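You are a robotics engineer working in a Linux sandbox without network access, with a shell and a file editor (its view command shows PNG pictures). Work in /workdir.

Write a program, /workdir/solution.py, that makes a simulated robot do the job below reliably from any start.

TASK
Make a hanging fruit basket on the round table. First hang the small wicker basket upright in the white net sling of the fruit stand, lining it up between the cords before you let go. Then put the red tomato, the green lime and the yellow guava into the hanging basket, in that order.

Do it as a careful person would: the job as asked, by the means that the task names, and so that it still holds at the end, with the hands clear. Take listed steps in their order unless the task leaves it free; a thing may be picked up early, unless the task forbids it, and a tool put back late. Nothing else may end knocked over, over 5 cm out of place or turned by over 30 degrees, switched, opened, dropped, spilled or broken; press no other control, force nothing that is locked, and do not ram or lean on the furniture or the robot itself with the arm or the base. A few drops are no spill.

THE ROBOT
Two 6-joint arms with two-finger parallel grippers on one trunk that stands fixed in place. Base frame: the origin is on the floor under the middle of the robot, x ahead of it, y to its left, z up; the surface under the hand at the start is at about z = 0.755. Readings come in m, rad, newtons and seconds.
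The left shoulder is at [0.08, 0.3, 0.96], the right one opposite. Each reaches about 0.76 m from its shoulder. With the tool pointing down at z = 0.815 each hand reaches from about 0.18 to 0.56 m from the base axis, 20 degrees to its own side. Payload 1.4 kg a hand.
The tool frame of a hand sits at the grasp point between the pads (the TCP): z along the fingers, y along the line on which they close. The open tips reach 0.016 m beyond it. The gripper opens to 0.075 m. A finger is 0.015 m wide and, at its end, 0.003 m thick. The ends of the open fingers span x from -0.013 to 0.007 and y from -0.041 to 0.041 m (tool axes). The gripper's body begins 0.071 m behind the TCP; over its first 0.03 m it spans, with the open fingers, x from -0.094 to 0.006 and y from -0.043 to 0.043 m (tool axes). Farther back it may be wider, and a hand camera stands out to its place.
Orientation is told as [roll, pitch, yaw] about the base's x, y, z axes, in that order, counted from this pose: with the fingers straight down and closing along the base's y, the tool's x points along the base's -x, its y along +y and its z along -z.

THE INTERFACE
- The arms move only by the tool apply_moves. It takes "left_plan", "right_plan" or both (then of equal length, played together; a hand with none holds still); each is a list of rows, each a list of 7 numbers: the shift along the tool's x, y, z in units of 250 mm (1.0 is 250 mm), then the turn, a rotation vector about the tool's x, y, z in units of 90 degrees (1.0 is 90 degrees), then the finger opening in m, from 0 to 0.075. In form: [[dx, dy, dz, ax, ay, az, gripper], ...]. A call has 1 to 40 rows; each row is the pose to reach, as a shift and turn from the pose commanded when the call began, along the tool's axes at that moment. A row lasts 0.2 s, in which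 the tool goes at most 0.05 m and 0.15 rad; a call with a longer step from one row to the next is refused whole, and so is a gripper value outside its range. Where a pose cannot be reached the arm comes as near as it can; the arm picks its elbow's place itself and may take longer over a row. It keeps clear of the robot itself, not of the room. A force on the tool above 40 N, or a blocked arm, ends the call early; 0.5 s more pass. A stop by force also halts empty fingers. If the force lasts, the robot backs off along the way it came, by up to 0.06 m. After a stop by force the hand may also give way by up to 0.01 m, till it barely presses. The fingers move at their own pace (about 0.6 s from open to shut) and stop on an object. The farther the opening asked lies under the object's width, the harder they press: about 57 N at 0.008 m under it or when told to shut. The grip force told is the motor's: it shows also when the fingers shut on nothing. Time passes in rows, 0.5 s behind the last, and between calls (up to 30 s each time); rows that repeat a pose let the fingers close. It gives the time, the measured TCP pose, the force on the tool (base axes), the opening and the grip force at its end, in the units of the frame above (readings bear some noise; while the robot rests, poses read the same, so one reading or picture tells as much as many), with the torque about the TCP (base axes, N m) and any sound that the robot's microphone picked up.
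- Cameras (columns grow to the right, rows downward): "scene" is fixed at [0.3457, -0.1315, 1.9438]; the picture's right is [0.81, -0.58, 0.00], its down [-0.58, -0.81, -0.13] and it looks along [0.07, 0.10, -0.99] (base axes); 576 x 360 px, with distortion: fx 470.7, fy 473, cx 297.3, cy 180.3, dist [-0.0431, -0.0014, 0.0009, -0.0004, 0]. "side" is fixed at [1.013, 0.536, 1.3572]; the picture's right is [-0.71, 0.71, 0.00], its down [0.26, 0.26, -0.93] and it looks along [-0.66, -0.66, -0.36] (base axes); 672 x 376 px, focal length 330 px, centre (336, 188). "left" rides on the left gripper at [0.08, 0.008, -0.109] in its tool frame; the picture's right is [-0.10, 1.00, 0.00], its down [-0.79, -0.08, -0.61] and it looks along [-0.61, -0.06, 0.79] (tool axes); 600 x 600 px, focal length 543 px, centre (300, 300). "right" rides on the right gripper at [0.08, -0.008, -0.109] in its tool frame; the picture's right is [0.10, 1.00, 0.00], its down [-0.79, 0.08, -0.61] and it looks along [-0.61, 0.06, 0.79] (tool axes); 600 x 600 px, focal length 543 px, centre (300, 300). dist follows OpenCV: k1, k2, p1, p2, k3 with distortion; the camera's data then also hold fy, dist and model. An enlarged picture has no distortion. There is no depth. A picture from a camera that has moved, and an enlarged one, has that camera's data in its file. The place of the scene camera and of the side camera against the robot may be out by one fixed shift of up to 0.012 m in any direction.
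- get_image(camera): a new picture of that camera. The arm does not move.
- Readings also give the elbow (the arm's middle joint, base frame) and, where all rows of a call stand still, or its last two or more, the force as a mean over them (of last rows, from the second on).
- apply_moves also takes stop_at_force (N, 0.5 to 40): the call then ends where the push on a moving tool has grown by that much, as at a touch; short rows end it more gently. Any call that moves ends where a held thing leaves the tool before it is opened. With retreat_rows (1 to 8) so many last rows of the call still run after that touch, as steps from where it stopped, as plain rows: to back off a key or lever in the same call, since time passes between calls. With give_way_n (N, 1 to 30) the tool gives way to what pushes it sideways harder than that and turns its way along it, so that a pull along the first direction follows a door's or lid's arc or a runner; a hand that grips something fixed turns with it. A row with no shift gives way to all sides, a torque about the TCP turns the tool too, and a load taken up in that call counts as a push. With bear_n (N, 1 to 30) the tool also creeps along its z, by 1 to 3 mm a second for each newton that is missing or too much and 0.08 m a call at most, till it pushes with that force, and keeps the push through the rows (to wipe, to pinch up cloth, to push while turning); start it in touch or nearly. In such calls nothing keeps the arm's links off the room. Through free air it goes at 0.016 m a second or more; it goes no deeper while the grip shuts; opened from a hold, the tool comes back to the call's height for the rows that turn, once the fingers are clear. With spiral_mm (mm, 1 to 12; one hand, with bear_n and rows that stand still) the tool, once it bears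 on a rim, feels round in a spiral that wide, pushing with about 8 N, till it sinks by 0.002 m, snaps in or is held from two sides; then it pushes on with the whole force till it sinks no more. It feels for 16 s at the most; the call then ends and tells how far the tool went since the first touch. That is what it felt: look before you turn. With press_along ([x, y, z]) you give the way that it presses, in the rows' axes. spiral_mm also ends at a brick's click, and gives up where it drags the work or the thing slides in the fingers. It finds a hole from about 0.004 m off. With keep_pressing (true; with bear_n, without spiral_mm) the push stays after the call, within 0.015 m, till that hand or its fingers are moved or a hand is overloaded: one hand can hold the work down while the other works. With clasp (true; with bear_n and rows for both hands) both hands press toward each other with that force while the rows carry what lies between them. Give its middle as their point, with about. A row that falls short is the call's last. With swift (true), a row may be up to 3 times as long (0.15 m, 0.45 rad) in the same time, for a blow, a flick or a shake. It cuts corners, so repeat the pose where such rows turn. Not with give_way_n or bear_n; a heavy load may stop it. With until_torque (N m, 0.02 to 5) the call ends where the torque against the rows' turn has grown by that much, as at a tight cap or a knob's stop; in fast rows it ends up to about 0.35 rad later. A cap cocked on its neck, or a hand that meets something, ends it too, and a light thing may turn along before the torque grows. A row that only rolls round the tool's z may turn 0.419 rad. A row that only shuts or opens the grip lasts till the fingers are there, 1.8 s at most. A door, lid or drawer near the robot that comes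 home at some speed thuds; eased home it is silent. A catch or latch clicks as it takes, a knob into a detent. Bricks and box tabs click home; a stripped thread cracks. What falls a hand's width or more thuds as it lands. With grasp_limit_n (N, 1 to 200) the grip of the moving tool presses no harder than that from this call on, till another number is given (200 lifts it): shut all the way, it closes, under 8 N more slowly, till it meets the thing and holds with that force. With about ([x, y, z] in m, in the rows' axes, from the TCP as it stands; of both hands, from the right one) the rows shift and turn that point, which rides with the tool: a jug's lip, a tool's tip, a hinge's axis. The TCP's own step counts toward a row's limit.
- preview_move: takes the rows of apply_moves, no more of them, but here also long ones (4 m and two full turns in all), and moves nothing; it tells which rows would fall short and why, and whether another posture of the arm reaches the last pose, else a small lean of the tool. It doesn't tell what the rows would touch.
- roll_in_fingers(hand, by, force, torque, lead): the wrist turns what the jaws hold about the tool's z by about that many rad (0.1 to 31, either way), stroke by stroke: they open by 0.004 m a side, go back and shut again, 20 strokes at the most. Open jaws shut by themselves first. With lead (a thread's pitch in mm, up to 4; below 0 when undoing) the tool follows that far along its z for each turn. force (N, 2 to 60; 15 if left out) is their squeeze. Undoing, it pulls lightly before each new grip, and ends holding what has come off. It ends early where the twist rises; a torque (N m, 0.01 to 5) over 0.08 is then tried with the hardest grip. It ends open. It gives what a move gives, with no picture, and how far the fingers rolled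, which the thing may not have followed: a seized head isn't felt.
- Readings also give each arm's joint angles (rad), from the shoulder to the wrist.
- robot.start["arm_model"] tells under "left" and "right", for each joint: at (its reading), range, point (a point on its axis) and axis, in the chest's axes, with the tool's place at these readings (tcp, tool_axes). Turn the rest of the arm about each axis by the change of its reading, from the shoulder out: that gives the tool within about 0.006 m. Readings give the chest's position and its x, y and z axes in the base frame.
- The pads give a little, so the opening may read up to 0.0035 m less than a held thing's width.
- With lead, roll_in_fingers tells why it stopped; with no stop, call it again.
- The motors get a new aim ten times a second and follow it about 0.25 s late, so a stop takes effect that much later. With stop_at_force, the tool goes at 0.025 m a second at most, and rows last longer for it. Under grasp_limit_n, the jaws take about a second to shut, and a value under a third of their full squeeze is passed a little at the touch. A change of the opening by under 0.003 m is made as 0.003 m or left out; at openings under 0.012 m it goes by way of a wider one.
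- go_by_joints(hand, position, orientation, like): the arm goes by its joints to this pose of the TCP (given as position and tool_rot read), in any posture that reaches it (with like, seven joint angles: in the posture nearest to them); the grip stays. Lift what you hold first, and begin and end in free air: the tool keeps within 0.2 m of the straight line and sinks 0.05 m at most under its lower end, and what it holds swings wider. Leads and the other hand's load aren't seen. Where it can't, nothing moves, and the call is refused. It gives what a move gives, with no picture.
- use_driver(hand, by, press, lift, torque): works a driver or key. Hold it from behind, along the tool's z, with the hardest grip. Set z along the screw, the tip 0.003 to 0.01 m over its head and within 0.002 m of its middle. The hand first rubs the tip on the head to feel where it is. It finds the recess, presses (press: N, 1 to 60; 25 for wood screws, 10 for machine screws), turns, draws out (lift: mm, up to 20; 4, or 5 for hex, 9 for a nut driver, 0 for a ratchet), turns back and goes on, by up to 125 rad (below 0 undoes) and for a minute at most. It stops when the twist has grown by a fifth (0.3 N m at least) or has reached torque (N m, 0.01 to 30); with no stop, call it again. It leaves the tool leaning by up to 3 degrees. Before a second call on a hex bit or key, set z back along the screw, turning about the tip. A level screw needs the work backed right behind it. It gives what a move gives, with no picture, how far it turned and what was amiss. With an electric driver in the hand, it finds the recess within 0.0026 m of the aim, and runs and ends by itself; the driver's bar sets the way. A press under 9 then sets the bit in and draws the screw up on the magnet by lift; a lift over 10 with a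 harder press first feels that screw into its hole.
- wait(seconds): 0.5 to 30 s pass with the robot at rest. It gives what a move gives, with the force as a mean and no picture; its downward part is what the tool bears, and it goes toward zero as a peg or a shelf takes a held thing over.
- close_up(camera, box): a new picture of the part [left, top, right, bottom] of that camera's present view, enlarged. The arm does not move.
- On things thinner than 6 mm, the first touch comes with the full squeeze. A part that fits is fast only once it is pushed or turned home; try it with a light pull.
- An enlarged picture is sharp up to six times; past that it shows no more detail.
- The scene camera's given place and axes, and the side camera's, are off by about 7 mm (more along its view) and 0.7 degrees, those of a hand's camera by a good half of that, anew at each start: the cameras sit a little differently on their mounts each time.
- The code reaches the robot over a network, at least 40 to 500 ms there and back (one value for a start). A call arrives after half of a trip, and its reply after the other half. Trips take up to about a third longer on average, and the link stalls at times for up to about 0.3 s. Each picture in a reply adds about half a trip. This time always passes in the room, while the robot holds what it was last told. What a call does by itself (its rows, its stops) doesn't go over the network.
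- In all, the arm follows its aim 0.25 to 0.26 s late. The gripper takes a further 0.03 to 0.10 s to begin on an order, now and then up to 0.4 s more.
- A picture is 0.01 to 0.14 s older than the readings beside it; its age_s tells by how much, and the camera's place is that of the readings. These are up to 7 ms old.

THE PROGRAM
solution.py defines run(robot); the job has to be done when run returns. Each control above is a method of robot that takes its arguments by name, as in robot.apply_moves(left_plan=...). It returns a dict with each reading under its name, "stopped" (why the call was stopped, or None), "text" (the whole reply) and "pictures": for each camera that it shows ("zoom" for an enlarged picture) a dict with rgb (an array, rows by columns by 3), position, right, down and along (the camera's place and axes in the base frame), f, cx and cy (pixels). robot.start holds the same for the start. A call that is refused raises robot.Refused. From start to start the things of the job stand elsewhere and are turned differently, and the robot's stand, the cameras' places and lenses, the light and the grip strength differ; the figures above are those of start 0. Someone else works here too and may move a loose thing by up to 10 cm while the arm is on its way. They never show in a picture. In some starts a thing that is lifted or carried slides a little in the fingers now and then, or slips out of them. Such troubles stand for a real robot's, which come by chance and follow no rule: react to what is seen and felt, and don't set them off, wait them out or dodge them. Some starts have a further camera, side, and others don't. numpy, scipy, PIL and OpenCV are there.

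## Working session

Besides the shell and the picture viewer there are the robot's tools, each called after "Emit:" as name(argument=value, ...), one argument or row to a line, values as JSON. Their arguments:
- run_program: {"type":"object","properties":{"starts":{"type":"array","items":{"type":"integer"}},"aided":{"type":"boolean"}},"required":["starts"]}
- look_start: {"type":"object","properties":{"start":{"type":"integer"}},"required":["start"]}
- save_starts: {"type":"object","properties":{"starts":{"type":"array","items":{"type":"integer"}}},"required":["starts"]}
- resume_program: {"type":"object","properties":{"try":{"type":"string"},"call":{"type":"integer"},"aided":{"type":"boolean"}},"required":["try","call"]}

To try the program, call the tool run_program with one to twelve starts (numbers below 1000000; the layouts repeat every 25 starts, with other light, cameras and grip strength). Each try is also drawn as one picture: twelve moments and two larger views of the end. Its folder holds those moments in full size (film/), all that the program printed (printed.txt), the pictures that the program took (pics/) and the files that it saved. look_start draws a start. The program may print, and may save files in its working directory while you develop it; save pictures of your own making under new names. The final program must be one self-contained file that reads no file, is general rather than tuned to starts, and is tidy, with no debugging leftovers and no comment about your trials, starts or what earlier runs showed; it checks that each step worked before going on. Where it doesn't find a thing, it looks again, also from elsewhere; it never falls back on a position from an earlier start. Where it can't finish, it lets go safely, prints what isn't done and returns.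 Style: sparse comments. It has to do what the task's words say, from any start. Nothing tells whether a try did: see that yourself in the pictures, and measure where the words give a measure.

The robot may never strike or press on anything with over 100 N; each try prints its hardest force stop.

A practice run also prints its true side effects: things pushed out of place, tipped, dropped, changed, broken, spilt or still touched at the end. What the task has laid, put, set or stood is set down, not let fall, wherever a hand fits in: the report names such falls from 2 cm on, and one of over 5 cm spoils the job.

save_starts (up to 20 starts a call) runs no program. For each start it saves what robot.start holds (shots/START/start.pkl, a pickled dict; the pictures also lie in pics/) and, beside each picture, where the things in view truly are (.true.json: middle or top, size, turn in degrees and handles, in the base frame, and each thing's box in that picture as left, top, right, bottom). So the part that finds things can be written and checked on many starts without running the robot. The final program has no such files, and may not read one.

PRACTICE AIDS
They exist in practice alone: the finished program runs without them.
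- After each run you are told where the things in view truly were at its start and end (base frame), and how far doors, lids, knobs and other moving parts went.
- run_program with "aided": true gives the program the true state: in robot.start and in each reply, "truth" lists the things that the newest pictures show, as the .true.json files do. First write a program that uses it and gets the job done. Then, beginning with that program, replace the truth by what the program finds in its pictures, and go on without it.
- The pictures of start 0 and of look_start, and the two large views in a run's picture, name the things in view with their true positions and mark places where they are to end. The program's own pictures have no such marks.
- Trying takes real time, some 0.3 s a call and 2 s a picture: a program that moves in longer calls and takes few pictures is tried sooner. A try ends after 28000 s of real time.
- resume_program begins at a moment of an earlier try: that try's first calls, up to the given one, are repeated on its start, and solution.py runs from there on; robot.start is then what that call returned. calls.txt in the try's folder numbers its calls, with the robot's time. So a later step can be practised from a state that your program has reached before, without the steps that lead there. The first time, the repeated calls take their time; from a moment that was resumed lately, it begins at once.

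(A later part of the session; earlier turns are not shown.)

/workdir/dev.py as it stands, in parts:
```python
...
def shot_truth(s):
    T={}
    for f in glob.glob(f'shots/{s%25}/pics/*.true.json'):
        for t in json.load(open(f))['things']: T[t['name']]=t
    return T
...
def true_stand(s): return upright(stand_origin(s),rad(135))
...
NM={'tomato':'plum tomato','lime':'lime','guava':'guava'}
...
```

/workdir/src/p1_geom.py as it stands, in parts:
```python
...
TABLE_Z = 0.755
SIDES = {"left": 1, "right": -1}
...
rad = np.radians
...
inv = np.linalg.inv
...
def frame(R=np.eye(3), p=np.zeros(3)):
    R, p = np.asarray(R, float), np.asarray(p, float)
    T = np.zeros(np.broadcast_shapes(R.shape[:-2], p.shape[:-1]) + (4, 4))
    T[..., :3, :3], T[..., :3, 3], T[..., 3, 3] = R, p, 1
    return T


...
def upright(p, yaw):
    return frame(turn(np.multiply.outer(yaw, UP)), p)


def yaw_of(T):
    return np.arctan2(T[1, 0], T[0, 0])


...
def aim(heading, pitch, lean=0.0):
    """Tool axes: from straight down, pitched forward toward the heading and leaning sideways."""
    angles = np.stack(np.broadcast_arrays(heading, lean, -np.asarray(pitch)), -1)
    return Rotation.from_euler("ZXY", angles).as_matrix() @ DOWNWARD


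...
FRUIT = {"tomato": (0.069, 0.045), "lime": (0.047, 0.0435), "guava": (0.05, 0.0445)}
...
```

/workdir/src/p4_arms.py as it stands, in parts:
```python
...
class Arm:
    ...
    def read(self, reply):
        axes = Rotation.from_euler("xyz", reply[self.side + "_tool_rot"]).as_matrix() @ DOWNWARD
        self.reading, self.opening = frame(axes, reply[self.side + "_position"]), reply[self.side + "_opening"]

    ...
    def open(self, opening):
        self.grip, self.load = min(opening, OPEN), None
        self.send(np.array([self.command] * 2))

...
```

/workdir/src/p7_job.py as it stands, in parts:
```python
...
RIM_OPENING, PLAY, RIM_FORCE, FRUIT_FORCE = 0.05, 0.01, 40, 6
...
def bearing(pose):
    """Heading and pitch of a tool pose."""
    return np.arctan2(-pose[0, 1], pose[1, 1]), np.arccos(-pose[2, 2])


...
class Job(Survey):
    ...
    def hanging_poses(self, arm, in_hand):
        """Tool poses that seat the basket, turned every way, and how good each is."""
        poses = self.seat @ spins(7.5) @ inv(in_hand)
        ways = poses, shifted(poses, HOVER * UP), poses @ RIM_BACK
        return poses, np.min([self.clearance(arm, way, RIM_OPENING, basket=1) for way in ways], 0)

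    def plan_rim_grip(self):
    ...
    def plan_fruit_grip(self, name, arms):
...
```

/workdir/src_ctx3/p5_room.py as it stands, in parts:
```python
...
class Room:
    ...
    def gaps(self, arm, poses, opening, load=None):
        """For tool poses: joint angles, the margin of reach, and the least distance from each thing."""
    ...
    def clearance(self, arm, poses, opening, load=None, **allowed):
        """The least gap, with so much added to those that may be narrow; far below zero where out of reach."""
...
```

```bash
cd /workdir && cat src/p7_job.py src/z_log.py
```

```text
# ---------------------------------------------------------------- the job

STEPS = ["basket", *FRUIT]
RIM_BACK, FRUIT_BACK = frame(p=[-0.035, 0, -0.06]), frame(p=[0, 0, -0.07])
RIM_OPENING, PLAY, RIM_FORCE, FRUIT_FORCE = 0.05, 0.01, 40, 6
HOVER, TOUCH, OVER_RIM = 0.055, 0.003, 0.075
FRUIT_GRIP = frame(p=[0.002, 0, -0.004])


def rim_grip(slant):
    """The tool's pose in the basket's frame, with one finger on either side of the wall."""
    outward = np.array([np.cos(WALL_LEAN), 0, -np.sin(WALL_LEAN)])
    down = np.array([-np.sin(WALL_LEAN), 0, -np.cos(WALL_LEAN)])
    along = np.cos(slant) * down - np.sin(slant) * np.array([0, 1, 0])
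    return frame(np.c_[np.cross(outward, along), outward, along], [RIM_R - 0.0015, 0, RIM_Z] + 0.018 * down)


def spins(step):
    return upright(np.zeros(3), rad(np.arange(0, 360, step)))


def bearing(pose):
    """Heading and pitch of a tool pose."""
    return np.arctan2(-pose[0, 1], pose[1, 1]), np.arccos(-pose[2, 2])


def change(arm, poses):
    """How far the hand would have to turn for each pose."""
    return norm(poses[:, :3, :3] - arm.pose[:3, :3], axis=(1, 2))


class Job(Survey):
    def __init__(self, robot):
        super().__init__(robot)
        self.done, self.sources = [], {}
        self.last_arm, self.hangings = self.arms[1], 0

    @property
    def holder(self):
        return next((arm for arm in self.arms if arm.load), None)

    def grasp(self, arm, name, force):
        opening = arm.grip
        arm.close(force)
        if arm.opening > HELD_WIDTH[name][1]:  # the tips may rest on something
            arm.nudge(shifted(arm.pose, 0.005 * UP))
            arm.close(force)
        if not arm.holds(name) or name in FRUIT and arm.opening < FRUIT[name][1] - 0.0055:
            arm.open(opening)
            raise Setback(f"the fingers missed the {name}")
        if not self.aloft(name):
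            self.sources[name] = self.things[name]
        arm.load = name, inv(arm.pose) @ self.things.pop(name)
        arm.way_out = shifted(arm.pose, HOVER * UP)
        arm.leave()

    def release(self, arm):
        name, in_hand = arm.load
        self.things[name] = arm.pose @ in_hand
        if name == "basket":
            arm.way_out = arm.pose @ RIM_BACK
        arm.open(0.04 if name == "basket" else arm.opening + PLAY)
        arm.leave()
        arm.grip = OPEN

    # ------------------------------------------------------------ the basket

    def hanging_poses(self, arm, in_hand):
        """Tool poses that seat the basket, turned every way, and how good each is."""
        poses = self.seat @ spins(7.5) @ inv(in_hand)
        ways = poses, shifted(poses, HOVER * UP), poses @ RIM_BACK
        return poses, np.min([self.clearance(arm, way, RIM_OPENING, basket=1) for way in ways], 0)

    def plan_rim_grip(self):
        basket, options = self.things["basket"], []
        for arm, slant in itertools.product(self.arms, rad([42, 35, 49])):
            poses = basket @ spins(7.5) @ rim_grip(slant)
            room = np.min([self.clearance(arm, way, RIM_OPENING, basket=1, table=0.015)
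                           for way in (poses, poses @ RIM_BACK, shifted(poses, HOVER * UP))], 0).clip(None, 0.035)
            roll = arm.body(poses, RIM_OPENING)[0][:, 5]
            score = (room + min(self.hanging_poses(arm, inv(rim_grip(slant)))[1].max(), 0.03)
                     - 0.004 * np.abs(roll) - 0.02 * abs(slant - rad(42)) + 0.005 * SIDES[arm.side])
            options.append((score.max(), arm, inv(basket) @ poses[score.argmax()]))
        return options[best([option[0] for option in options], 0.015, "take the basket")][1:]

    def regard_basket(self, arm, shift, twist):
        basket = self.things["basket"]
        pivot = apply(basket, BASKET_MIDDLE)
        spread = doubt(pivot, shift, twist, arm.pose[:3, 3]) + doubt(pivot, 0.002, 0.01)
        seen, quality = fit([arm.look()], basket_outline, basket, pivot, spread)
        if quality < CLEAR_FIT:
            raise Setback("the basket is not where it was")
        self.things["basket"] = seen

    def take_basket(self):
        for arm in self.arms:
            if not arm.known:
                self.watch(arm)
        arm, grip = self.plan_rim_grip()
        if arm.side == "right":
            self.park(self.other(arm))
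        arm.grip, basket = RIM_OPENING, self.things["basket"]
        self.face(arm, apply(basket, BASKET_MIDDLE), 0.29, bearing(basket @ grip)[0], rad(30))
        self.regard_basket(arm, 0.007, 0.03)
        self.travel(arm, self.things["basket"] @ grip @ RIM_BACK)
        arm.settle(self.things["basket"] @ grip @ RIM_BACK, 0.004)
        self.regard_basket(arm, 0.003, 0.012)
        arm.way_out = arm.pose
        arm.settle(self.things["basket"] @ grip, 0.003)
        self.grasp(arm, "basket", RIM_FORCE)

    def held_offset(self, arm):
        """Measures the held basket at the sling; gives its offset from the seat, and its tilt."""
        arm.rest()
        basket = self.measure_basket(self.sling_views([self.other(arm)]), arm.pose @ arm.load[1])
        if basket is None:
            raise Setback("the basket is not to be seen at the sling")
        arm.load = "basket", inv(arm.pose) @ basket
        return (basket - self.seat)[:3, 3], tilt_of(basket)

    def line_up(self, arm, height, within):
        """Brings the held basket upright and midway between the cords, that high over its seat."""
        for attempt in range(5):
            yaw = yaw_of(arm.pose @ arm.load[1])
            arm.settle(upright(self.seat[:3, 3] + height * UP, yaw) @ inv(arm.load[1]), 0.0015, 2)
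            offset, tilt = self.held_offset(arm)
            if max(norm(offset[:2]) / within, tilt / rad(2.5)) < 1 + 0.4 * attempt:
                return offset
        raise Setback("the basket would not line up between the cords")

    def hang_basket(self, arm):
        self.sling_views([])
        self.face_sling(self.other(arm))
        for attempt in range(3):
            poses, room = self.hanging_poses(arm, arm.load[1])
            score = room - 0.002 * np.abs(arm.body(poses, 0)[0][:, 5]) - 0.01 * attempt * change(arm, poses)
            above = shifted(poses[best(score, -0.005, "hang the basket")], HOVER * UP)
            self.travel(arm, above)
            arm.settle(above, 0.004)
            self.align(self.other(arm))
            offset, tilt = self.held_offset(arm)
            if norm(offset[:2]) < 0.02 and tilt < rad(10):
                break
        arm.way_out = arm.pose
        self.line_up(arm, 0.032, 0.005)
        offset = self.line_up(arm, 0.015, 0.002)
        for attempt in range(3):
            arm.nudge(shifted(arm.pose, TOUCH * UP - offset * [attempt == 0, attempt == 0, 1]), 0.005)
            offset, tilt = self.held_offset(arm)
            if offset[2] < TOUCH + 0.003:
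                break
        if norm(offset[:2]) > 0.007 or offset[2] > 0.012 or tilt > rad(8):
            raise Setback("the basket does not sit between the cords")
        self.release(arm)
        self.last_arm, self.hangings = self.other(arm), self.hangings + 1

    # ------------------------------------------------------------ the fruit

    def plan_fruit_grip(self, name, arms):
        fruit, options = self.things[name], []
        length, width = FRUIT[name]
        heading, pitch, lean = grid(rad(np.arange(-180, 180, 7.5)), rad([0, 10, 20, 30, 37, 44]), rad([-10, 0, 10]))
        askew = np.abs(np.sin(heading - yaw_of(fruit))) * (length - width)
        poses = frame(aim(heading, pitch, lean), fruit[:3, 3]) @ FRUIT_GRIP
        for arm, opening in itertools.product(arms, (OPEN, 0.066)):
            room = np.min([self.clearance(arm, way, opening, **{name: 1}, table=0.03)
                           for way in (poses, poses @ FRUIT_BACK)], 0).clip(None, 0.025)
            roll = arm.body(poses, opening)[0][:, 5]
            score = (room - 1.2 * askew - 0.04 * np.abs(lean) - 0.012 * np.abs(pitch - rad(22)) - 0.002 * np.abs(roll)
                     - 0.5 * (OPEN - opening) - 0.01 * change(arm, poses) * (len(arms) == 1)
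                     + 0.1 * SIDES[arm.side] * np.clip(self.seat[1, 3] - 0.1, -0.2, 0.2))
            options.append((score.max(), arm, opening, poses[score.argmax()]))
        return options[best([option[0] for option in options], -0.04, f"take the {name}")][1:]

    def take_fruit(self, name):
        arm, opening, grip = self.plan_fruit_grip(name, self.arms)
        self.park(self.other(arm))
        if not arm.known:
            self.watch(arm)
        for _ in range(3):
            arm.grip = opening
            self.travel(arm, grip @ FRUIT_BACK)
            self.regard_lying(arm, name, 0.1)
            arm, opening, grip = self.plan_fruit_grip(name, [arm])
            if max(apart(grip @ FRUIT_BACK, arm.pose) / np.array([0.025, 0.3])) < 1:
                break
        else:
            raise Setback(f"the hand does not get over the {name}")
        arm.grip = opening
        arm.settle(grip @ frame(p=[0, 0, -0.05]), 0.003, 2)
        arm.way_out = arm.pose @ frame(p=[0, 0, -0.02])
        self.regard_lying(arm, name, 0.012)
        grip = frame(grip[:3, :3], self.things[name][:3, 3]) @ FRUIT_GRIP
        arm.nudge(grip @ frame(p=[0, 0, -0.012]))
        arm.settle(grip, 0.003, 2)
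        self.grasp(arm, name, FRUIT_FORCE)

    def before_basket(self, poses):
        """Poses with the same axes from which the hand's camera has the whole rim in view."""
        ahead = unit(poses[..., :3, :3] @ [-0.08, 0, 0.109] * [1, 1, 0])
        return frame(poses[..., :3, :3], apply(self.things["basket"], RIM_Z * UP) + 0.055 * UP - 0.085 * ahead)

    def rate_laying(self, arm, options):
        """Tool poses for options (heading, pitch, lean, x, y, drop), rated by room, depth and what they leave free."""
        (name, in_hand), basket = arm.load, self.things["basket"]
        radius, inside = FRUIT[name][1] / 2, list(filter(self.aloft, FRUIT))
        others = np.vstack([placed(inv(basket) @ self.things[each], SHAPES[each]) for each in inside] + [balls([[1, 0, 0]], 0)])
        axes = basket[:3, :3].T @ aim(*options.T[:3])
        poses = frame(axes, options[:, 3:] * [1, 1, 0] + (FLOOR_Z + radius) * UP - axes @ in_hand[:3, 3])
        fruit = placed(poses @ in_hand, SHAPES[name])
        beside, touch = norm(fruit[:, :, None, :2] - others[:, :2], axis=-1), radius + others[:, 3] - 0.001
        on_others = np.where(beside < touch, others[:, 2] + np.sqrt(np.maximum(touch ** 2 - beside ** 2, 0)), 0).max(-1)
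        on_wall = FLOOR_Z + ((norm(fruit[..., :2], axis=-1) - FLOOR_R) * np.cos(WALL_LEAN) + radius + 0.003) / np.sin(WALL_LEAN)
        raised = (np.maximum(on_others, on_wall).clip(FLOOR_Z + radius) - fruit[..., 2]).max(1) + options[:, 5]
        poses = basket @ shifted(poses, np.outer(raised, UP))
        room = self.clearance(arm, poses, arm.opening + PLAY, basket=0.006, stand=-0.002, **{each: 0.014 for each in inside})
        room = np.min([room, self.clearance(arm, self.before_basket(poses), arm.opening, arm.load) - 0.002,
                       0.014 + arm.body(shifted(poses, OVER_RIM * UP), OPEN)[1]], 0)
        score = room.clip(None, 0.019) + room.clip(None, 0.013) - 0.35 * raised
        spots, to_come = ring(0.03, 0, 16)[:, :2], len(FRUIT) - len(inside) - 1
        if to_come:
            free = np.minimum(norm(fruit[:, :, None, :2] - spots, axis=-1).min(1), norm(others[:, None, :2] - spots, axis=-1).min(0))
            spare = free if to_come == 1 else np.minimum(free, np.roll(free, 4, 1))
            score += 0.5 * (spare.max(1).clip(None, 0.05) - 0.05)
        return poses, score

    def plan_laying(self, arm, steady):
        random = np.random.default_rng(0)
        low, high = np.array([[-2, 0.4, -0.42, -0.036, -0.036, 0.005], [2, 1, 0.42, 0.036, 0.036, 0.01]])
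        options = random.uniform(low, high, (8000, 6))
        for spread in (0.08, 0.04, 0.02, 0):
            poses, score = self.rate_laying(arm, options)
            score -= steady * change(arm, poses)
            kept = options[np.argsort(-score)[:40]]
            options = np.vstack([kept, np.repeat(kept, 30, 0) + spread * (high - low) * random.standard_normal((1200, 6))]).clip(low, high)
        return poses[best(score, -0.005, f"lay the {arm.load[0]} in the basket")]

    def lay_fruit(self, arm):
        self.park(self.other(arm))
        self.travel(arm, self.before_basket(self.plan_laying(arm, 0)))
        basket = self.things["basket"]
        rim, view = apply(basket, RIM_Z * UP), self.regard_held(arm)
        seen, quality = fit([view], basket_outline, basket, rim, doubt(rim, 0.009, [0.03, 0.03, 0.01]), 80000)
        if quality < CLEAR_FIT:
            raise Setback("the basket is not to be seen in the sling")
        arm.correct(frame(p=rim - apply(seen, RIM_Z * UP)), rim, 5e-4, 9)
        for _ in range(3):
            goal, in_hand = self.plan_laying(arm, 0.006), arm.load[1]
            self.travel(arm, shifted(goal, OVER_RIM * UP))
            arm.settle(shifted(goal, OVER_RIM * UP), 0.003)
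            self.regard_held(arm)
            if apart(in_hand, arm.load[1])[0] < 0.005:
                break
        arm.way_out = arm.pose
        arm.settle(shifted(goal, 0.025 * UP), 0.002, 2)
        arm.nudge(shifted(goal, 0.008 * UP), 0.008)
        arm.nudge(goal, 0.005)
        self.release(arm)
        self.last_arm = arm

    # ------------------------------------------------------------ the course of the work

    def take_stock(self):
        """Sees how far the job has got; gives the name of the thing to take next, or None."""
        if "stand" not in self.things:
            self.locate_stand()
            self.spot_fruit(self.cameras[0].look(np.array([0.45, 0.0, 0.78]), 0.33), FRUIT)
        for camera in self.cameras:
            if not camera.known:
                self.align(camera)
        if "basket" in self.sources:
            self.park(self.other(self.last_arm))
            self.watch(self.last_arm)
            basket = self.measure_basket(self.sling_views([self.last_arm]), self.things["basket"] if self.aloft("basket") else self.seat)
            if basket is not None:
                self.things["basket"] = basket
                return self.stock_in_sling()
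        self.done = []
        for name in filter(self.aloft, STEPS):
            del self.things[name]
        self.locate_basket()
        return "basket"

    def stock_in_sling(self):
        basket = self.things["basket"]
        shown = self.look_inside([name for name in FRUIT if name in self.sources])
        if len(shown) < len(FRUIT):
            self.spot_fruit(self.cameras[0].look(np.array([0.45, 0.0, 0.78]), 0.33), [name for name in FRUIT if name not in shown])
        inside = [name for name in FRUIT if self.aloft(name)]
        askew = max(tilt_of(basket) / rad(9), abs(apply(inv(self.seat), basket[:3, 3])[1]) / 0.009)
        self.done = ["basket"] * bool(askew < 2) + inside
        if askew > 1 and not inside and self.hangings < 3:
            return "basket"
        name = next((name for name in FRUIT if name not in inside), None)
        if name and name not in self.things:
            self.locate_fruit(name)
        return name

    def advance(self):
        """Does the next open step; tells whether there was one."""
        if not self.holder:
            name = self.take_stock()
            if name is None:
                return False
            self.take_basket() if name == "basket" else self.take_fruit(name)
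        arm = self.holder
        self.hang_basket(arm) if arm.load[0] == "basket" else self.lay_fruit(arm)
        return True

    def put_back(self, arm):
        """Sets the held thing down on the table: in front of the stand if there is room, else where it came from."""
        name, in_hand = arm.load
        source, middle = self.sources[name], apply(self.things["stand"], [0.26, 0.05, 0])
        places = np.vstack([source[:3, 3], [*middle[:2], source[2, 3]] + patch(0.06, 0.02)]) + 0.004 * UP
        poses = (frame(p=places)[:, None] @ spins(15)).reshape(-1, 4, 4) @ inv(in_hand)
        room = np.minimum(*[self.clearance(arm, way, OPEN, arm.load, table=0.03) for way in (poses, shifted(poses, HOVER * UP))])
        score = room.clip(None, 0.02) - 0.05 * norm((poses[:, :3, 3] - middle)[:, :2], axis=1) - 0.003 * change(arm, poses)
        goal = poses[best(score, -0.03, f"put the {name} back")]
        self.travel(arm, shifted(goal, HOVER * UP))
        arm.way_out = arm.pose
        arm.settle(shifted(goal, 0.015 * UP))
        arm.nudge(goal, 0.005)
        self.release(arm)

    def recover(self, let_go):
        for arm in self.arms:
            if arm.load and not arm.holds(arm.load[0]):
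                arm.load = None
            arm.leave()
            if arm.load and let_go:
                self.put_back(arm)
            elif not arm.load and arm.opening < OPEN - 0.005:
                arm.open(OPEN)


def run(robot):
    job, troubles, stuck = Job(robot), (Setback, robot.Refused), 0
    for _ in range(18):
        try:
            if not job.advance():
                break
            stuck = 0
        except troubles as trouble:
            print(f"Setback: {trouble}.")
            stuck += 1
            if stuck > 6:
                break
            with contextlib.suppress(*troubles):
                job.recover(let_go=stuck % 3 == 0)
    for _ in range(3):
        with contextlib.suppress(*troubles):
            job.recover(let_go=True)
            for arm in job.arms:
                job.park(arm)
            break
    missing = [name for name in STEPS if name not in job.done]
    print(f"Not done: {', '.join(missing)}." if missing else "The basket hangs in the sling with all three fruit in it.")


# ==== development logging, not part of the final program
import pickle as _pk, traceback as _tb, time as _time
np.set_printoptions(suppress=True, linewidth=200, precision=1)
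_L = {'n': 0, 'truth': {}, 'rec': [], 'job': None, 't': 0}
_NM = {'bread basket': 'basket', 'macrame banana stand': 'stand', 'plum tomato': 'tomato', 'lime': 'lime', 'guava': 'guava'}
class _Rec:
    def __init__(s, r): s._r = r; s.start = r.start; s.Refused = r.Refused; s._see(r.start); _L['aided'] = bool(r.start.get('truth'))
    def _see(s, rep):
        for t in rep.get('truth') or []:
            if t['name'] in _NM: _L['truth'][_NM[t['name']]] = t
        _L['t'] = rep.get('t', _L['t'])
    def __getattr__(s, k):
        def f(**kw):
            rep = getattr(s._r, k)(**kw); _L['n'] += 1; s._see(rep)
            j = _L['job']
            _L['rec'].append({'n': _L['n'], 'call': k, 'kw': {a: b for a, b in kw.items() if 'plan' not in a}, 'truth': dict(_L['truth']),
                              'reply': {a: b for a, b in rep.items() if a not in ('pictures', 'truth')},
                              'things': dict(j.things) if j else {}, 'held': j.holder and (j.holder.side, j.holder.load) if j else None,
                              'arms': {a.side: (a.errors, a.spread, a.command) for a in j.arms} if j else {},
                              'fix': {c.name: c.fix for c in j.cameras} if j else {}, 'stack': [x.name for x in _tb.extract_stack() if x.filename.endswith('solution.py')][2:-1]})
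            if rep.get('stopped'): _say('STOP', rep['stopped'], '|', rep['text'][:300].replace('\n', ' '))
            return rep
        return f
_U = np.array([-1, 1, 0]) / 2 ** .5; _V = np.array([-1, -1, 0]) / 2 ** .5
def _true_stand():
    t = _L['truth']['stand']; a = rad(t['yaw']); u = np.array([np.cos(a), np.sin(a), 0])
    return upright(np.array(t['centre']) - .062 * u - [0, 0, .18], a)
def _rel(name, pose):
    j = _L['job']; mid = apply(pose, [0, 0, .0335] if name == 'basket' else [0, 0, 0])
    s = f"{name} {apply(inv(j.things['stand']), mid) * 1e3}" + (f" tilt {np.degrees(tilt_of(pose)):.1f}" if name == 'basket' else f" yaw {np.degrees(yaw_of(pose)):.0f}")
    if name in _L['truth'] and 'stand' in _L['truth']:
        t = _L['truth'][name]; s += f" | true {apply(inv(_true_stand()), t['centre']) * 1e3} tilt {t['tilt']} yaw {t['yaw']}"
    return s
_OUT = open('log.txt', 'w')
def _say(*a): print(f"[{_L['n']} {_L['t']:.0f}s]", *a, file=_OUT, flush=True)
def _wrap(owner, name, after):
    old = owner[name] if isinstance(owner, dict) else getattr(owner, name, None)
    if old is None: return
    def new(*a, **k):
        r = old(*a, **k); after(r, *a, **k); return r
    owner.__setitem__(name, new) if isinstance(owner, dict) else setattr(owner, name, new)
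def _fitlog(r, views, shape, guess, pivot, spread, *a):
    _L['rec'][-1].setdefault('fits', []).append((shape.__name__, [v.pose for v in views], guess, pivot, spread, r))
    _say(' fit', shape.__name__[:5], len(views), 'q %.2f' % r[1], 'd', (apply(r[0] @ inv(guess), pivot) - pivot) * 1e3, np.degrees(turn_of(r[0][:3, :3] @ guess[:3, :3].T)), _L['rec'][-1]['kw'].get('camera'))
_wrap(globals(), 'fit', _fitlog)
def _fruitlog(r, view, name, places, *a, **k):
    _L['rec'][-1].setdefault('fruit', []).append((name, view.pose, places if len(places) < 3000 else None, r, a))
    _say(' fruit', _L['rec'][-1]['kw'].get('camera'), 'q %.2f' % r[1], _rel(name, r[0]) if r[0] is not None and 'stand' in _L['job'].things else name)
_wrap(globals(), 'find_fruit', _fruitlog)
_wrap(Job, '__init__', lambda r, s, robot: _L.__setitem__('job', s))
_wrap(Survey, 'measure_basket', lambda r, *a, **k: _say('measured', _rel('basket', r) if r is not None else None))
_wrap(Arm, 'correct', lambda r, s, by, pivot, *a: _say(' bias', s.side, 'by', (apply(by, pivot) - pivot) * 1e3, np.degrees(s.errors[:6]), s.errors[6:] * 1e3))
def _fing(what):
    return lambda r, s, *a, **k: _say(what, s.side, 'opening', s.opening, 'tcp', apply(inv(_L['job'].things['stand']), s.pose[:3, 3]) * 1e3, 'head %.0f pitch %.0f' % tuple(np.degrees(bearing(s.pose))))
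_wrap(Arm, 'close', _fing('close'))
_oldopen = Arm.open
def _open(s, o):
    if s.load and _L.get('aided'):
        s.robot.get_image(camera='scene'); _say('RELEASE', _rel(s.load[0], s.pose @ s.load[1]))
    _oldopen(s, o); _fing('open')(None, s)
Arm.open = _open
_wrap(Setback, '__init__', lambda r, s, *a: _say('SETBACK', *a))
_run = run
def run(robot):
    try: _run(_Rec(robot))
    except Exception: print(_tb.format_exc()[-900:])
    finally:
        _pk.dump(_L['rec'], open('log.pkl', 'wb'))
        for k, v in _L['job'].things.items():
            if k != 'stand' and 'stand' in _L['job'].things: _say('end', _rel(k, v))
_wrap(Job, 'plan_laying', lambda r, s, arm, steady: _say('plan', apply(inv(s.things['stand']), (r @ arm.load[1])[:3, 3]) * 1e3, 'head %.0f pitch %.0f lean %.0f' % (*np.degrees(bearing(r)), np.degrees(np.arcsin(r[2, 1]))), {k: round(float(v[0]) * 1e3) for k, v in s.gaps(arm, r[None], arm.opening + PLAY)[2].items() if v[0] < .03}))
```

```bash
cd /workdir && cat dev.py; echo ----; cat /tmp/t5.py; echo ----; cat /tmp/t2.py; echo ---; cat fruitset.py; cat /tmp/ed.py; nproc
```

```text
import numpy as np, cv2, json, pickle, glob, os, time, sys
from PIL import Image
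for _f in sorted(glob.glob('src/p[0-9]*.py')): exec(compile(open(_f).read(),_f,'exec'))
np.set_printoptions(suppress=True,linewidth=200,precision=4)
def loadpic(f):
    f=f[:-4] if f.endswith('.png') else f
    p=json.load(open(f+'.json')); p={k:(np.array(v) if isinstance(v,list) else v) for k,v in p.items()}
    p['rgb']=np.array(Image.open(f+'.png').convert('RGB')); return p
U=np.array([-1,1,0])/2**.5; V=np.array([-1,-1,0])/2**.5
def shot_truth(s):
    T={}
    for f in glob.glob(f'shots/{s%25}/pics/*.true.json'):
        for t in json.load(open(f))['things']: T[t['name']]=t
    return T
def stand_origin(s):
    c=np.array(shot_truth(s)['macrame banana stand']['centre']); return c-0.062*U-[0,0,.18]
def true_stand(s): return upright(stand_origin(s),rad(135))
def mount(side):
    s=SIDES[side]; M=np.array([[-.1*s,.995,0],[-.786,-.079*s,-.613],[-.61,-.061*s,.79]]).T
    return frame(turn(turn_of(M)),[.08,.008*s,-.109])
def overlay(v,items,sc=1):
    im=np.clip(v.rgb,0,255).astype(np.uint8); im[v.free==0]//=2
    im=cv2.resize(im,None,fx=sc,fy=sc,interpolation=cv2.INTER_CUBIC)
    for shape,pose,col in items:
        o=Outline(v,shape,pose,pose[:3,3])
        for s in (1,-1):
            uv=o.pixels+s*o.half[:,None]*o.across
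            for a,b in zip((uv-2*o.along+.5)*sc-.5,(uv+2*o.along+.5)*sc-.5): cv2.line(im,tuple(np.clip(np.round(a),-999,9999).astype(int).tolist()),tuple(np.clip(np.round(b),-999,9999).astype(int).tolist()),col,1)
    return im
def sheet(ims,cols,sc=1,labels=None,out='/tmp/m.png'):
    ims=[cv2.resize(i,None,fx=sc,fy=sc,interpolation=cv2.INTER_AREA) for i in ims]
    h=max(i.shape[0] for i in ims); w=max(i.shape[1] for i in ims); W=np.zeros((h*((len(ims)+cols-1)//cols),w*cols,3),np.uint8)
    for k,i in enumerate(ims):
        i=i.copy()
        if labels: cv2.putText(i,str(labels[k]),(2,12),0,.42,(0,0,0),3); cv2.putText(i,str(labels[k]),(2,12),0,.42,(0,255,255),1)
        W[h*(k//cols):h*(k//cols)+i.shape[0],w*(k%cols):w*(k%cols)+i.shape[1]]=i
    Image.fromarray(W).save(out)
NM={'tomato':'plum tomato','lime':'lime','guava':'guava'}
def fruit_overlay(v,n,places,size=160,**kw):
    place,rays=fruit_edge(v,n,places)
    if place is None: return np.zeros((size,size,3),np.uint8),None,0
    p,q=find_fruit(v,n,places,**kw)
    c,d=v.project(place); r=.05*v.f/d; k=size/(2*r)
    M=np.array([[k,0,size/2-k*c[0]],[0,k,size/2-k*c[1]]])
    im=cv2.warpAffine(np.clip(v.rgb,0,255).astype(np.uint8),M,(size,size),flags=cv2.INTER_CUBIC)
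    P=lambda x: tuple(np.round(M@np.r_[v.project(x)[0],1]).astype(int).tolist())
    for ray in rays: cv2.circle(im,P(v.eye+ray),1,(0,255,255),-1)
    if p is not None:
        cv2.line(im,P(apply(p,[-FRUIT[n][0]/2,0,0])),P(apply(p,[FRUIT[n][0]/2,0,0])),(0,0,255),1); cv2.circle(im,P(p[:3,3]),int(FRUIT[n][1]/2*v.f/v.project(p[:3,3])[1]*k),(0,0,255),1)
    return im,p,q
def fruit_overlay(v,n,places,size=160,*a):
    place,rays=fruit_edge(v,n,places)[:2]
    p,q=find_fruit(v,n,places,*a)
    c,d=v.project(place); r=.05*v.f/d; k=size/(2*r)
    M=np.array([[k,0,size/2-k*c[0]],[0,k,size/2-k*c[1]]])
    im=cv2.warpAffine(np.clip(v.rgb,0,255).astype(np.uint8),M,(size,size),flags=cv2.INTER_CUBIC)
    P=lambda x: tuple(np.round(M@np.r_[v.project(x)[0],1]).astype(int).tolist())
    for ray in rays: cv2.circle(im,P(v.eye+ray),1,(0,255,255),-1)
    if q>0:
        cv2.line(im,P(apply(p,[-FRUIT[n][0]/2,0,0])),P(apply(p,[FRUIT[n][0]/2,0,0])),(0,0,255),1); cv2.circle(im,P(p[:3,3]),int(FRUIT[n][1]/2*v.f/v.project(p[:3,3])[1]*k),(0,0,255),1)
    return im,p,q
def records(run):
    rec=pickle.load(open(run+'/log.pkl','rb'))
    pics=[f for f in sorted(glob.glob(run+'/pics/*.png')) if not os.path.basename(f).startswith('000')]
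    k=0; last={}
    for r in rec:
        if r['call'] in('get_image','close_up'): r['pic']=pics[k] if k<len(pics) else None; k+=1
        last.update({a:b for a,b in r['reply'].items() if 'opening' in a}); r['openings']=dict(last)
    return rec
def rec_view(r,pose):
    v=View(loadpic(r['pic'])); v.pose=pose; cam=r['kw']['camera']
    if cam in SIDES: v.cover_gripper(pose@inv(mount(cam)),r['openings'].get(cam+'_opening',.075))
    return v
def rec_stand(r):
    t=r['truth']['stand']; a=rad(t['yaw']); u=np.array([np.cos(a),np.sin(a),0]); return upright(np.array(t['centre'])-.062*u-[0,0,.18],a)

def fruit_overlay(v,n,places,size=160,*a):
    p,q=find_fruit(v,n,places,*a)
    place=places[norm(places-p[:3,3],axis=1).argmin()]; rays,clear=fruit_edge(v,n,place)
    c,d=v.project(place); r=.05*v.f/d; k=size/(2*r)
    M=np.array([[k,0,size/2-k*c[0]],[0,k,size/2-k*c[1]]])
    im=cv2.warpAffine(np.clip(v.rgb,0,255).astype(np.uint8),M,(size,size),flags=cv2.INTER_CUBIC)
    P=lambda x: tuple(np.round(M@np.r_[v.project(x)[0],1]).astype(int).tolist())
    for ray,cl in zip(rays,clear): cv2.circle(im,P(v.eye+ray),1,(0,255,255) if cl>.6 else (255,255,255),-1)
    if q>0:
        cv2.line(im,P(apply(p,[-FRUIT[n][0]/2,0,0])),P(apply(p,[FRUIT[n][0]/2,0,0])),(0,0,255),1)
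    return im,p,q
----
exec(open('dev.py').read())
class R:
    start=pickle.load(open('shots/0/start.pkl','rb'))
for s in (0,4,18,22,11):
  R.start=pickle.load(open(f'shots/{s}/start.pkl','rb'))
  for side in (1,0):
    j=Job(R); j.things['stand']=true_stand(s); j.things['basket']=j.seat; arm=j.arms[side]
    for a in j.arms: a.reading=frame(aim(0.0, rad(35)), [0.36, 0.37 * SIDES[a.side], 1.02])
    for n in FRUIT:
        arm.opening=FRUIT[n][1]; arm.load=n,inv(frame(aim(0.,rad(20)),[0,0,.006])); t=time.time()
        try: r=j.plan_laying(arm,0)
        except Setback as e: print(e); continue
        f=r@arm.load[1]; d=apply(inv(j.seat),f[:3,3])
        print(s,arm.side,n,(d*1e3).round(),'head %.0f pitch %.0f lean %.0f' % (*np.degrees(bearing(r)), np.degrees(np.arcsin(r[2, 1]))), {k: round(float(v[0]) * 1e3) for k, v in j.gaps(arm, r[None], arm.opening + PLAY)[2].items() if v[0] < .03},'%.1fs'%(time.time()-t))
        j.things[n]=upright(apply(j.seat,[*d[:2],.026]),yaw_of(f))
----
exec(open('dev.py').read())
ims=[];lab=[]
for s in range(40):
    v=View(loadpic(f'shots/{s}/pics/000_scene.png')); T=shot_truth(s)
    for n in FRUIT:
        p,q=find_fruit(v,n,table_places(n))
        d=(p[:3,3]-T[NM[n]]['centre'])*1e3
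        if q<.85 or norm(d[:2])>32: print(s,n,'q %.2f'%q,d)
rec=pickle.load(open('runs/012_start0/log.pkl','rb'))
---
exec(open('dev.py').read())
def cases(runs,kinds):
    for run in runs:
        for r in records(run):
            for e in r.get('fruit',[]):
                name,pose,places,res=e[:4]
                kind=[k for k in ('regard_lying','regard_held','look_inside','spot_fruit') if k in r['stack']]
                kind=kind[0] if kind else 'spot_fruit'
                if kind not in kinds: continue
                v=rec_view(r,pose); args=e[4] if len(e)>4 else ()
                if kind=='regard_held' and not args: args=((.003,.003,.003,.15),(pose@inv(mount(r['kw']['camera']))@r['held'][1][1])[:3,:3])
                if places is None:
                    places=table_places(name)
                    if 'basket' in r['things']: v.cover(apply(r['things']['basket'],np.vstack([ring(RIM_R+RIM_TUBE,RIM_Z,24),ring(FOOT_R,0,24)])),2)
                true=apply(r['things']['stand']@inv(rec_stand(r)),r['truth'][name]['centre']) if name in r['truth'] else None
                yield run,r,kind,name,v,places,args,true
if __name__=='__main__':
    runs=sorted(sum([glob.glob('runs/'+a) for a in sys.argv[2].split(',')],[])); mode=sys.argv[3] if len(sys.argv)>3 else 'all'
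    ims=[];lab=[];stat=[]
    for run,r,kind,name,v,places,args,true in cases(runs,sys.argv[1]):
        im,p,q=fruit_overlay(v,name,places,130,*args)
        d=(p[:3,3]-true)*1e3 if true is not None else np.zeros(3)
        good=norm(d)<25
        stat.append((name,good,q,*d))
        if mode=='all' or (good and q<float(mode)) or (not good and q>.3):
            ims.append(im); lab.append(f"{run.split('start')[1]}:{r['n']} {'' if good else 'X'} q{q:.2f}")
    for n in FRUIT:
        a=np.array([s[2:] for s in stat if s[0]==n and s[1]]); b=[s[2] for s in stat if s[0]==n and not s[1]]
        if len(a): print(n,len(a),'q min/5%/med',np.percentile(a[:,0],[0,5,50]).round(2),'err',a[:,1:].mean(0).round(1),a[:,1:].std(0).round(1),'false',len(b),np.round(sorted(b)[-4:],2))
    print(len(ims),'shown')
    if ims: sheet(ims[:80],10,labels=lab)
def sub(f,a,b,n=1):
    f='/workdir/src/'+f; s=open(f).read(); assert s.count(a)>=1,(f,a); open(f,'w').write(s.replace(a,b) if n==0 else s.replace(a,b,n))
def between(f,a,b,new):
    f='/workdir/src/'+f; s=open(f).read(); i=s.index(a); j=s.index(b,i) if b else len(s); open(f,'w').write(s[:i]+new+s[j:])
2
```

```bash
cd /workdir && cat > /tmp/t6.py <<'E'
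exec(open('dev.py').read())
class R: pass
for s in range(25):
    R.start=pickle.load(open(f'shots/{s}/start.pkl','rb')); T=shot_truth(s)
    j=Job(R); j.things['stand']=true_stand(s)
    j.things['basket']=upright([*T['bread basket']['centre'][:2],TABLE_Z],0.)
    for n in FRUIT: j.things[n]=upright(T[NM[n]]['centre'],rad(T[NM[n]]['turn'] if 'turn' in T[NM[n]] else T[NM[n]]['yaw']))
    home=lambda a: frame(aim(0.0, rad(35)), [0.36, 0.37 * SIDES[a.side], 1.02])
    for a in j.arms: a.reading=home(a)
    out=f'{s} '
    try:
        arm,g=j.plan_rim_grip(); out+=f'basket {arm.side} hang {j.hanging_poses(arm,inv(g))[1].max()*1e3:.0f} '
        b=j.things['basket']; out+=f'take {j.clearance(arm,(b@g)[None],RIM_OPENING,basket=1,table=.015)[0]*1e3:.0f} | '
    except Setback as e: out+=str(e)
    j.things['basket']=j.seat
    for n in FRUIT:
        try:
            arm,op,g=j.plan_fruit_grip(n,j.arms); _,m,gp=j.gaps(arm,g[None],op)
            out+=f'{n} {arm.side} h{np.degrees(bearing(g)[0]):.0f} p{np.degrees(bearing(g)[1]):.0f} reach {m[0]*1e3:.0f} gap {min(v[0] for k,v in gp.items() if k not in (n,"table"))*1e3:.0f} tab {gp["table"][0]*1e3:.0f} askew {np.degrees(np.arcsin(abs(np.sin(bearing(g)[0]-yaw_of(j.things[n]))))):.0f}| '
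        except Setback as e: out+=str(e)
        del j.things[n]
    print(out,flush=True)
E
(time python -c "import sys; sys.path.insert(0,'.'); exec(open('/tmp/t6.py').read())") 2>&1 | tail -32 &
(python -c "import sys; sys.path.insert(0,'.'); exec(open('/tmp/t5.py').read())" > /tmp/t5.out 2>&1; python -c "import sys; sys.path.insert(0,'.'); exec(open('/tmp/t2.py').read())" > /tmp/t2.out 2>&1); wait; cat /tmp/t5.out /tmp/t2.out
```

```text
0 basket left hang 44 take 37 | tomato right h15 p20 reach 32 gap 39 tab 8 askew 3| lime right h75 p20 reach 32 gap 44 tab 7 askew 4| guava right h105 p20 reach 10 gap 116 tab 7 askew 0| 
1 basket left hang 40 take 37 | tomato right h60 p20 reach 62 gap 92 tab 8 askew 2| lime right h15 p20 reach 92 gap 25 tab 7 askew 19| guava right h53 p20 reach 66 gap 111 tab 7 askew 2| 
2 basket left hang 40 take 37 | tomato right h105 p20 reach 51 gap 32 tab 8 askew 3| lime right h45 p30 reach 39 gap 30 tab 7 askew 46| guava right h68 p20 reach 76 gap 60 tab 7 askew 2| 
3 basket left hang 40 take 37 | tomato right h22 p20 reach 31 gap 54 tab 8 askew 3| lime right h45 p20 reach 27 gap 25 tab 7 askew 5| guava right h112 p20 reach 58 gap 100 tab 7 askew 1| 
4 basket right hang 45 take 36 | tomato right h-60 p30 reach 51 gap 28 tab 8 askew 4| lime right h8 p20 reach 53 gap 33 tab 7 askew 1| guava right h68 p20 reach 59 gap 111 tab 7 askew 1| 
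5 basket left hang 44 take 37 | tomato right h120 p20 reach 25 gap 83 tab 8 askew 4| lime right h-30 p20 reach 37 gap 27 tab 7 askew 0| guava right h38 p44 reach 106 gap 27 tab 8 askew 2| 
6 basket left hang 49 take 36 | tomato right h142 p10 reach 12 gap 19 tab 9 askew 2| lime right h22 p20 reach 47 gap 61 tab 7 askew 6| guava right h22 p30 reach 27 gap 25 tab 7 askew 10| 
7 basket left hang 51 take 36 | tomato right h90 p20 reach 28 gap 56 tab 8 askew 2| lime right h82 p20 reach 40 gap 42 tab 7 askew 1| guava right h45 p20 reach 94 gap 26 tab 7 askew 16| 
8 basket left hang 44 take 37 | tomato right h90 p20 reach 9 gap 73 tab 8 askew 4| lime right h8 p20 reach 33 gap 38 tab 7 askew 1| guava right h75 p20 reach 111 gap 39 tab 7 askew 5| 
9 basket left hang 40 take 37 | tomato right h45 p20 reach 25 gap 83 tab 8 askew 2| lime right h75 p30 reach 28 gap 41 tab 7 askew 5| guava right h8 p20 reach 62 gap 97 tab 7 askew 0| 
10 basket left hang 49 take 36 | tomato right h112 p31 reach 12 gap 56 tab 1 askew 3| lime right h53 p30 reach 47 gap 41 tab 7 askew 69| guava right h128 p20 reach 55 gap 81 tab 7 askew 4| 
11 no room to take the baskettomato right h-38 p20 reach 76 gap 38 tab 8 askew 2| lime right h38 p20 reach 27 gap 35 tab 7 askew 1| guava right h-38 p20 reach 54 gap 126 tab 7 askew 1| 
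12 basket left hang 44 take 37 | tomato right h98 p20 reach 71 gap 54 tab 8 askew 1| lime right h22 p20 reach 58 gap 25 tab 7 askew 21| guava right h-15 p20 reach 20 gap 28 tab 7 askew 36| 
13 basket left hang 40 take 37 | tomato right h-38 p20 reach 55 gap 16 tab 8 askew 2| lime right h38 p20 reach 21 gap 33 tab 7 askew 1| guava right h60 p20 reach 15 gap 135 tab 7 askew 22| 
14 basket left hang 40 take 37 | tomato right h22 p20 reach 43 gap 69 tab 8 askew 3| lime right h112 p20 reach 23 gap 45 tab 7 askew 28| guava right h30 p30 reach 101 gap 27 tab 7 askew 59| 
15 basket left hang 40 take 37 | tomato right h82 p20 reach 92 gap 51 tab 8 askew 1| lime right h53 p30 reach 39 gap 39 tab 7 askew 72| guava right h45 p20 reach 26 gap 124 tab 7 askew 2| 
16 basket left hang 40 take 37 | tomato right h22 p20 reach 62 gap 50 tab 8 askew 1| lime right h45 p30 reach 51 gap 33 tab 7 askew 83| guava right h-8 p20 reach 43 gap 103 tab 7 askew 0| 
17 basket left hang 43 take 36 | tomato right h82 p20 reach 105 gap 63 tab 8 askew 2| lime right h45 p44 reach 34 gap 40 tab 8 askew 3| guava right h68 p20 reach 39 gap 76 tab 7 askew 2| 
18 basket left hang 40 take 37 | tomato right h98 p20 reach 44 gap 49 tab 8 askew 1| lime right h112 p20 reach 41 gap 47 tab 7 askew 0| guava right h-45 p20 reach 43 gap 38 tab 7 askew 2| 
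19 basket left hang 43 take 36 | tomato right h-8 p20 reach 21 gap 60 tab 8 askew 2| lime right h53 p37 reach 24 gap 30 tab 7 askew 27| guava right h53 p20 reach 30 gap 62 tab 7 askew 4| 
20 basket right hang 45 take 37 | tomato right h120 p20 reach 53 gap 57 tab 8 askew 3| lime right h45 p20 reach 28 gap 29 tab 7 askew 4| guava right h22 p20 reach 39 gap 114 tab 7 askew 0| 
21 basket left hang 40 take 37 | tomato right h68 p20 reach 98 gap 47 tab 8 askew 1| lime right h8 p37 reach 41 gap 25 tab 7 askew 48| guava right h53 p20 reach 102 gap 52 tab 7 askew 3| 
22 basket left hang 32 take 37 | tomato right h75 p20 reach 114 gap 51 tab 8 askew 3| lime right h68 p20 reach 10 gap 54 tab 7 askew 45| guava right h-38 p20 reach 46 gap 129 tab 7 askew 3| 
23 basket left hang 40 take 37 | tomato right h142 p20 reach 20 gap 91 tab 8 askew 1| lime right h53 p20 reach 17 gap 30 tab 7 askew 78| guava right h-30 p20 reach 41 gap 49 tab 7 askew 1| 
24 basket left hang 40 take 37 | tomato right h90 p20 reach 76 gap 71 tab 8 askew 3| lime right h45 p30 reach 48 gap 34 tab 7 askew 36| guava right h15 p20 reach 57 gap 81 tab 7 askew 3| 

real	0m39.066s
user	0m38.461s
sys	0m0.140s
0 right tomato [  4. -32.  36.] head 27 pitch 50 lean 24 {'stand': 28, 'basket': 11} 2.4s
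0 right lime [-34. -10.  44.] head -42 pitch 53 lean 24 {'basket': 12, 'tomato': 17} 2.4s
0 right guava [-2. 21. 45.] head 40 pitch 40 lean -3 {'basket': 13, 'tomato': 9, 'lime': 5} 2.5s
0 left tomato [-28.  11.  39.] head -26 pitch 60 lean -23 {'basket': 10} 1.6s
0 left lime [15. 21. 59.] head -41 pitch 57 lean -9 {'basket': 13, 'tomato': 18} 1.6s
0 left guava [ 21. -11.  63.] head -41 pitch 57 lean 2 {'basket': 13, 'tomato': 18, 'lime': 5} 1.5s
4 right tomato [ -5. -32.  37.] head 59 pitch 49 lean -24 {'stand': 29, 'basket': 11} 2.2s
4 right lime [-23.  18.  51.] head 36 pitch 45 lean -16 {'basket': 13, 'tomato': 5} 2.3s
4 right guava [26. -0. 52.] head -3 pitch 46 lean 9 {'basket': 13, 'tomato': 15, 'lime': 5} 2.3s
4 left tomato [27. 17. 50.] head -36 pitch 60 lean -24 {'basket': 2} 1.2s
4 left lime [ 30. -27.  46.] head -57 pitch 59 lean 17 {'basket': 0, 'tomato': -7} 1.2s
4 left guava [36. -6. 72.] head -21 pitch 60 lean -24 {'basket': 2, 'tomato': 26, 'lime': 5} 1.1s
18 right tomato [-22. -19.  38.] head 34 pitch 53 lean -24 {'basket': 11} 2.0s
18 right lime [-6. 26. 55.] head 14 pitch 51 lean -8 {'basket': 13, 'tomato': 19} 2.0s
18 right guava [18. -2. 58.] head 13 pitch 57 lean 4 {'basket': 13, 'tomato': 6, 'lime': 5} 2.0s
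18 left tomato [-29.  11.  39.] head -20 pitch 60 lean -24 {'basket': 9} 1.4s
18 left lime [15. 19. 58.] head -35 pitch 58 lean -7 {'basket': 12, 'tomato': 20} 1.5s
18 left guava [30. -8. 64.] head -46 pitch 57 lean 4 {'basket': 13, 'tomato': 28, 'lime': 6} 1.4s
22 right tomato [  8. -30.  39.] head 13 pitch 60 lean 24 {'basket': 9} 1.6s
22 right lime [29. 11. 62.] head 26 pitch 58 lean 12 {'basket': 14, 'tomato': 19} 1.5s
22 right guava [ 4. 28. 63.] head 29 pitch 57 lean -1 {'basket': 13, 'tomato': 23, 'lime': 5} 1.7s
22 left tomato [ 13. -35.  53.] head -35 pitch 60 lean 21 {'basket': 7} 1.3s
22 left lime [-26.  16.  32.] head -16 pitch 60 lean -21 {'stand': 24, 'basket': 4, 'tomato': -4} 1.4s
22 left guava [14. 21. 52.] head -32 pitch 58 lean -9 {'basket': 8, 'tomato': 6, 'lime': 22} 1.4s
11 right tomato [-14. -27.  38.] head 47 pitch 56 lean -24 {'basket': 11} 1.8s
11 right lime [-16.  22.  55.] head 22 pitch 53 lean -11 {'basket': 13, 'tomato': 11} 1.8s
11 right guava [ 22. -14.  57.] head -2 pitch 58 lean 10 {'basket': 13, 'tomato': 6, 'lime': 6} 1.8s
11 left tomato [26. 14. 39.] head -65 pitch 59 lean 20 {'basket': -1} 1.1s
11 left lime [ 21. -35.  34.] head -19 pitch 60 lean -23 {'basket': -3, 'tomato': 8} 1.1s
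11 left guava [36. 29. 73.] head -16 pitch 60 lean -24 {'basket': 1, 'tomato': 5, 'lime': 27} 1.0s
```

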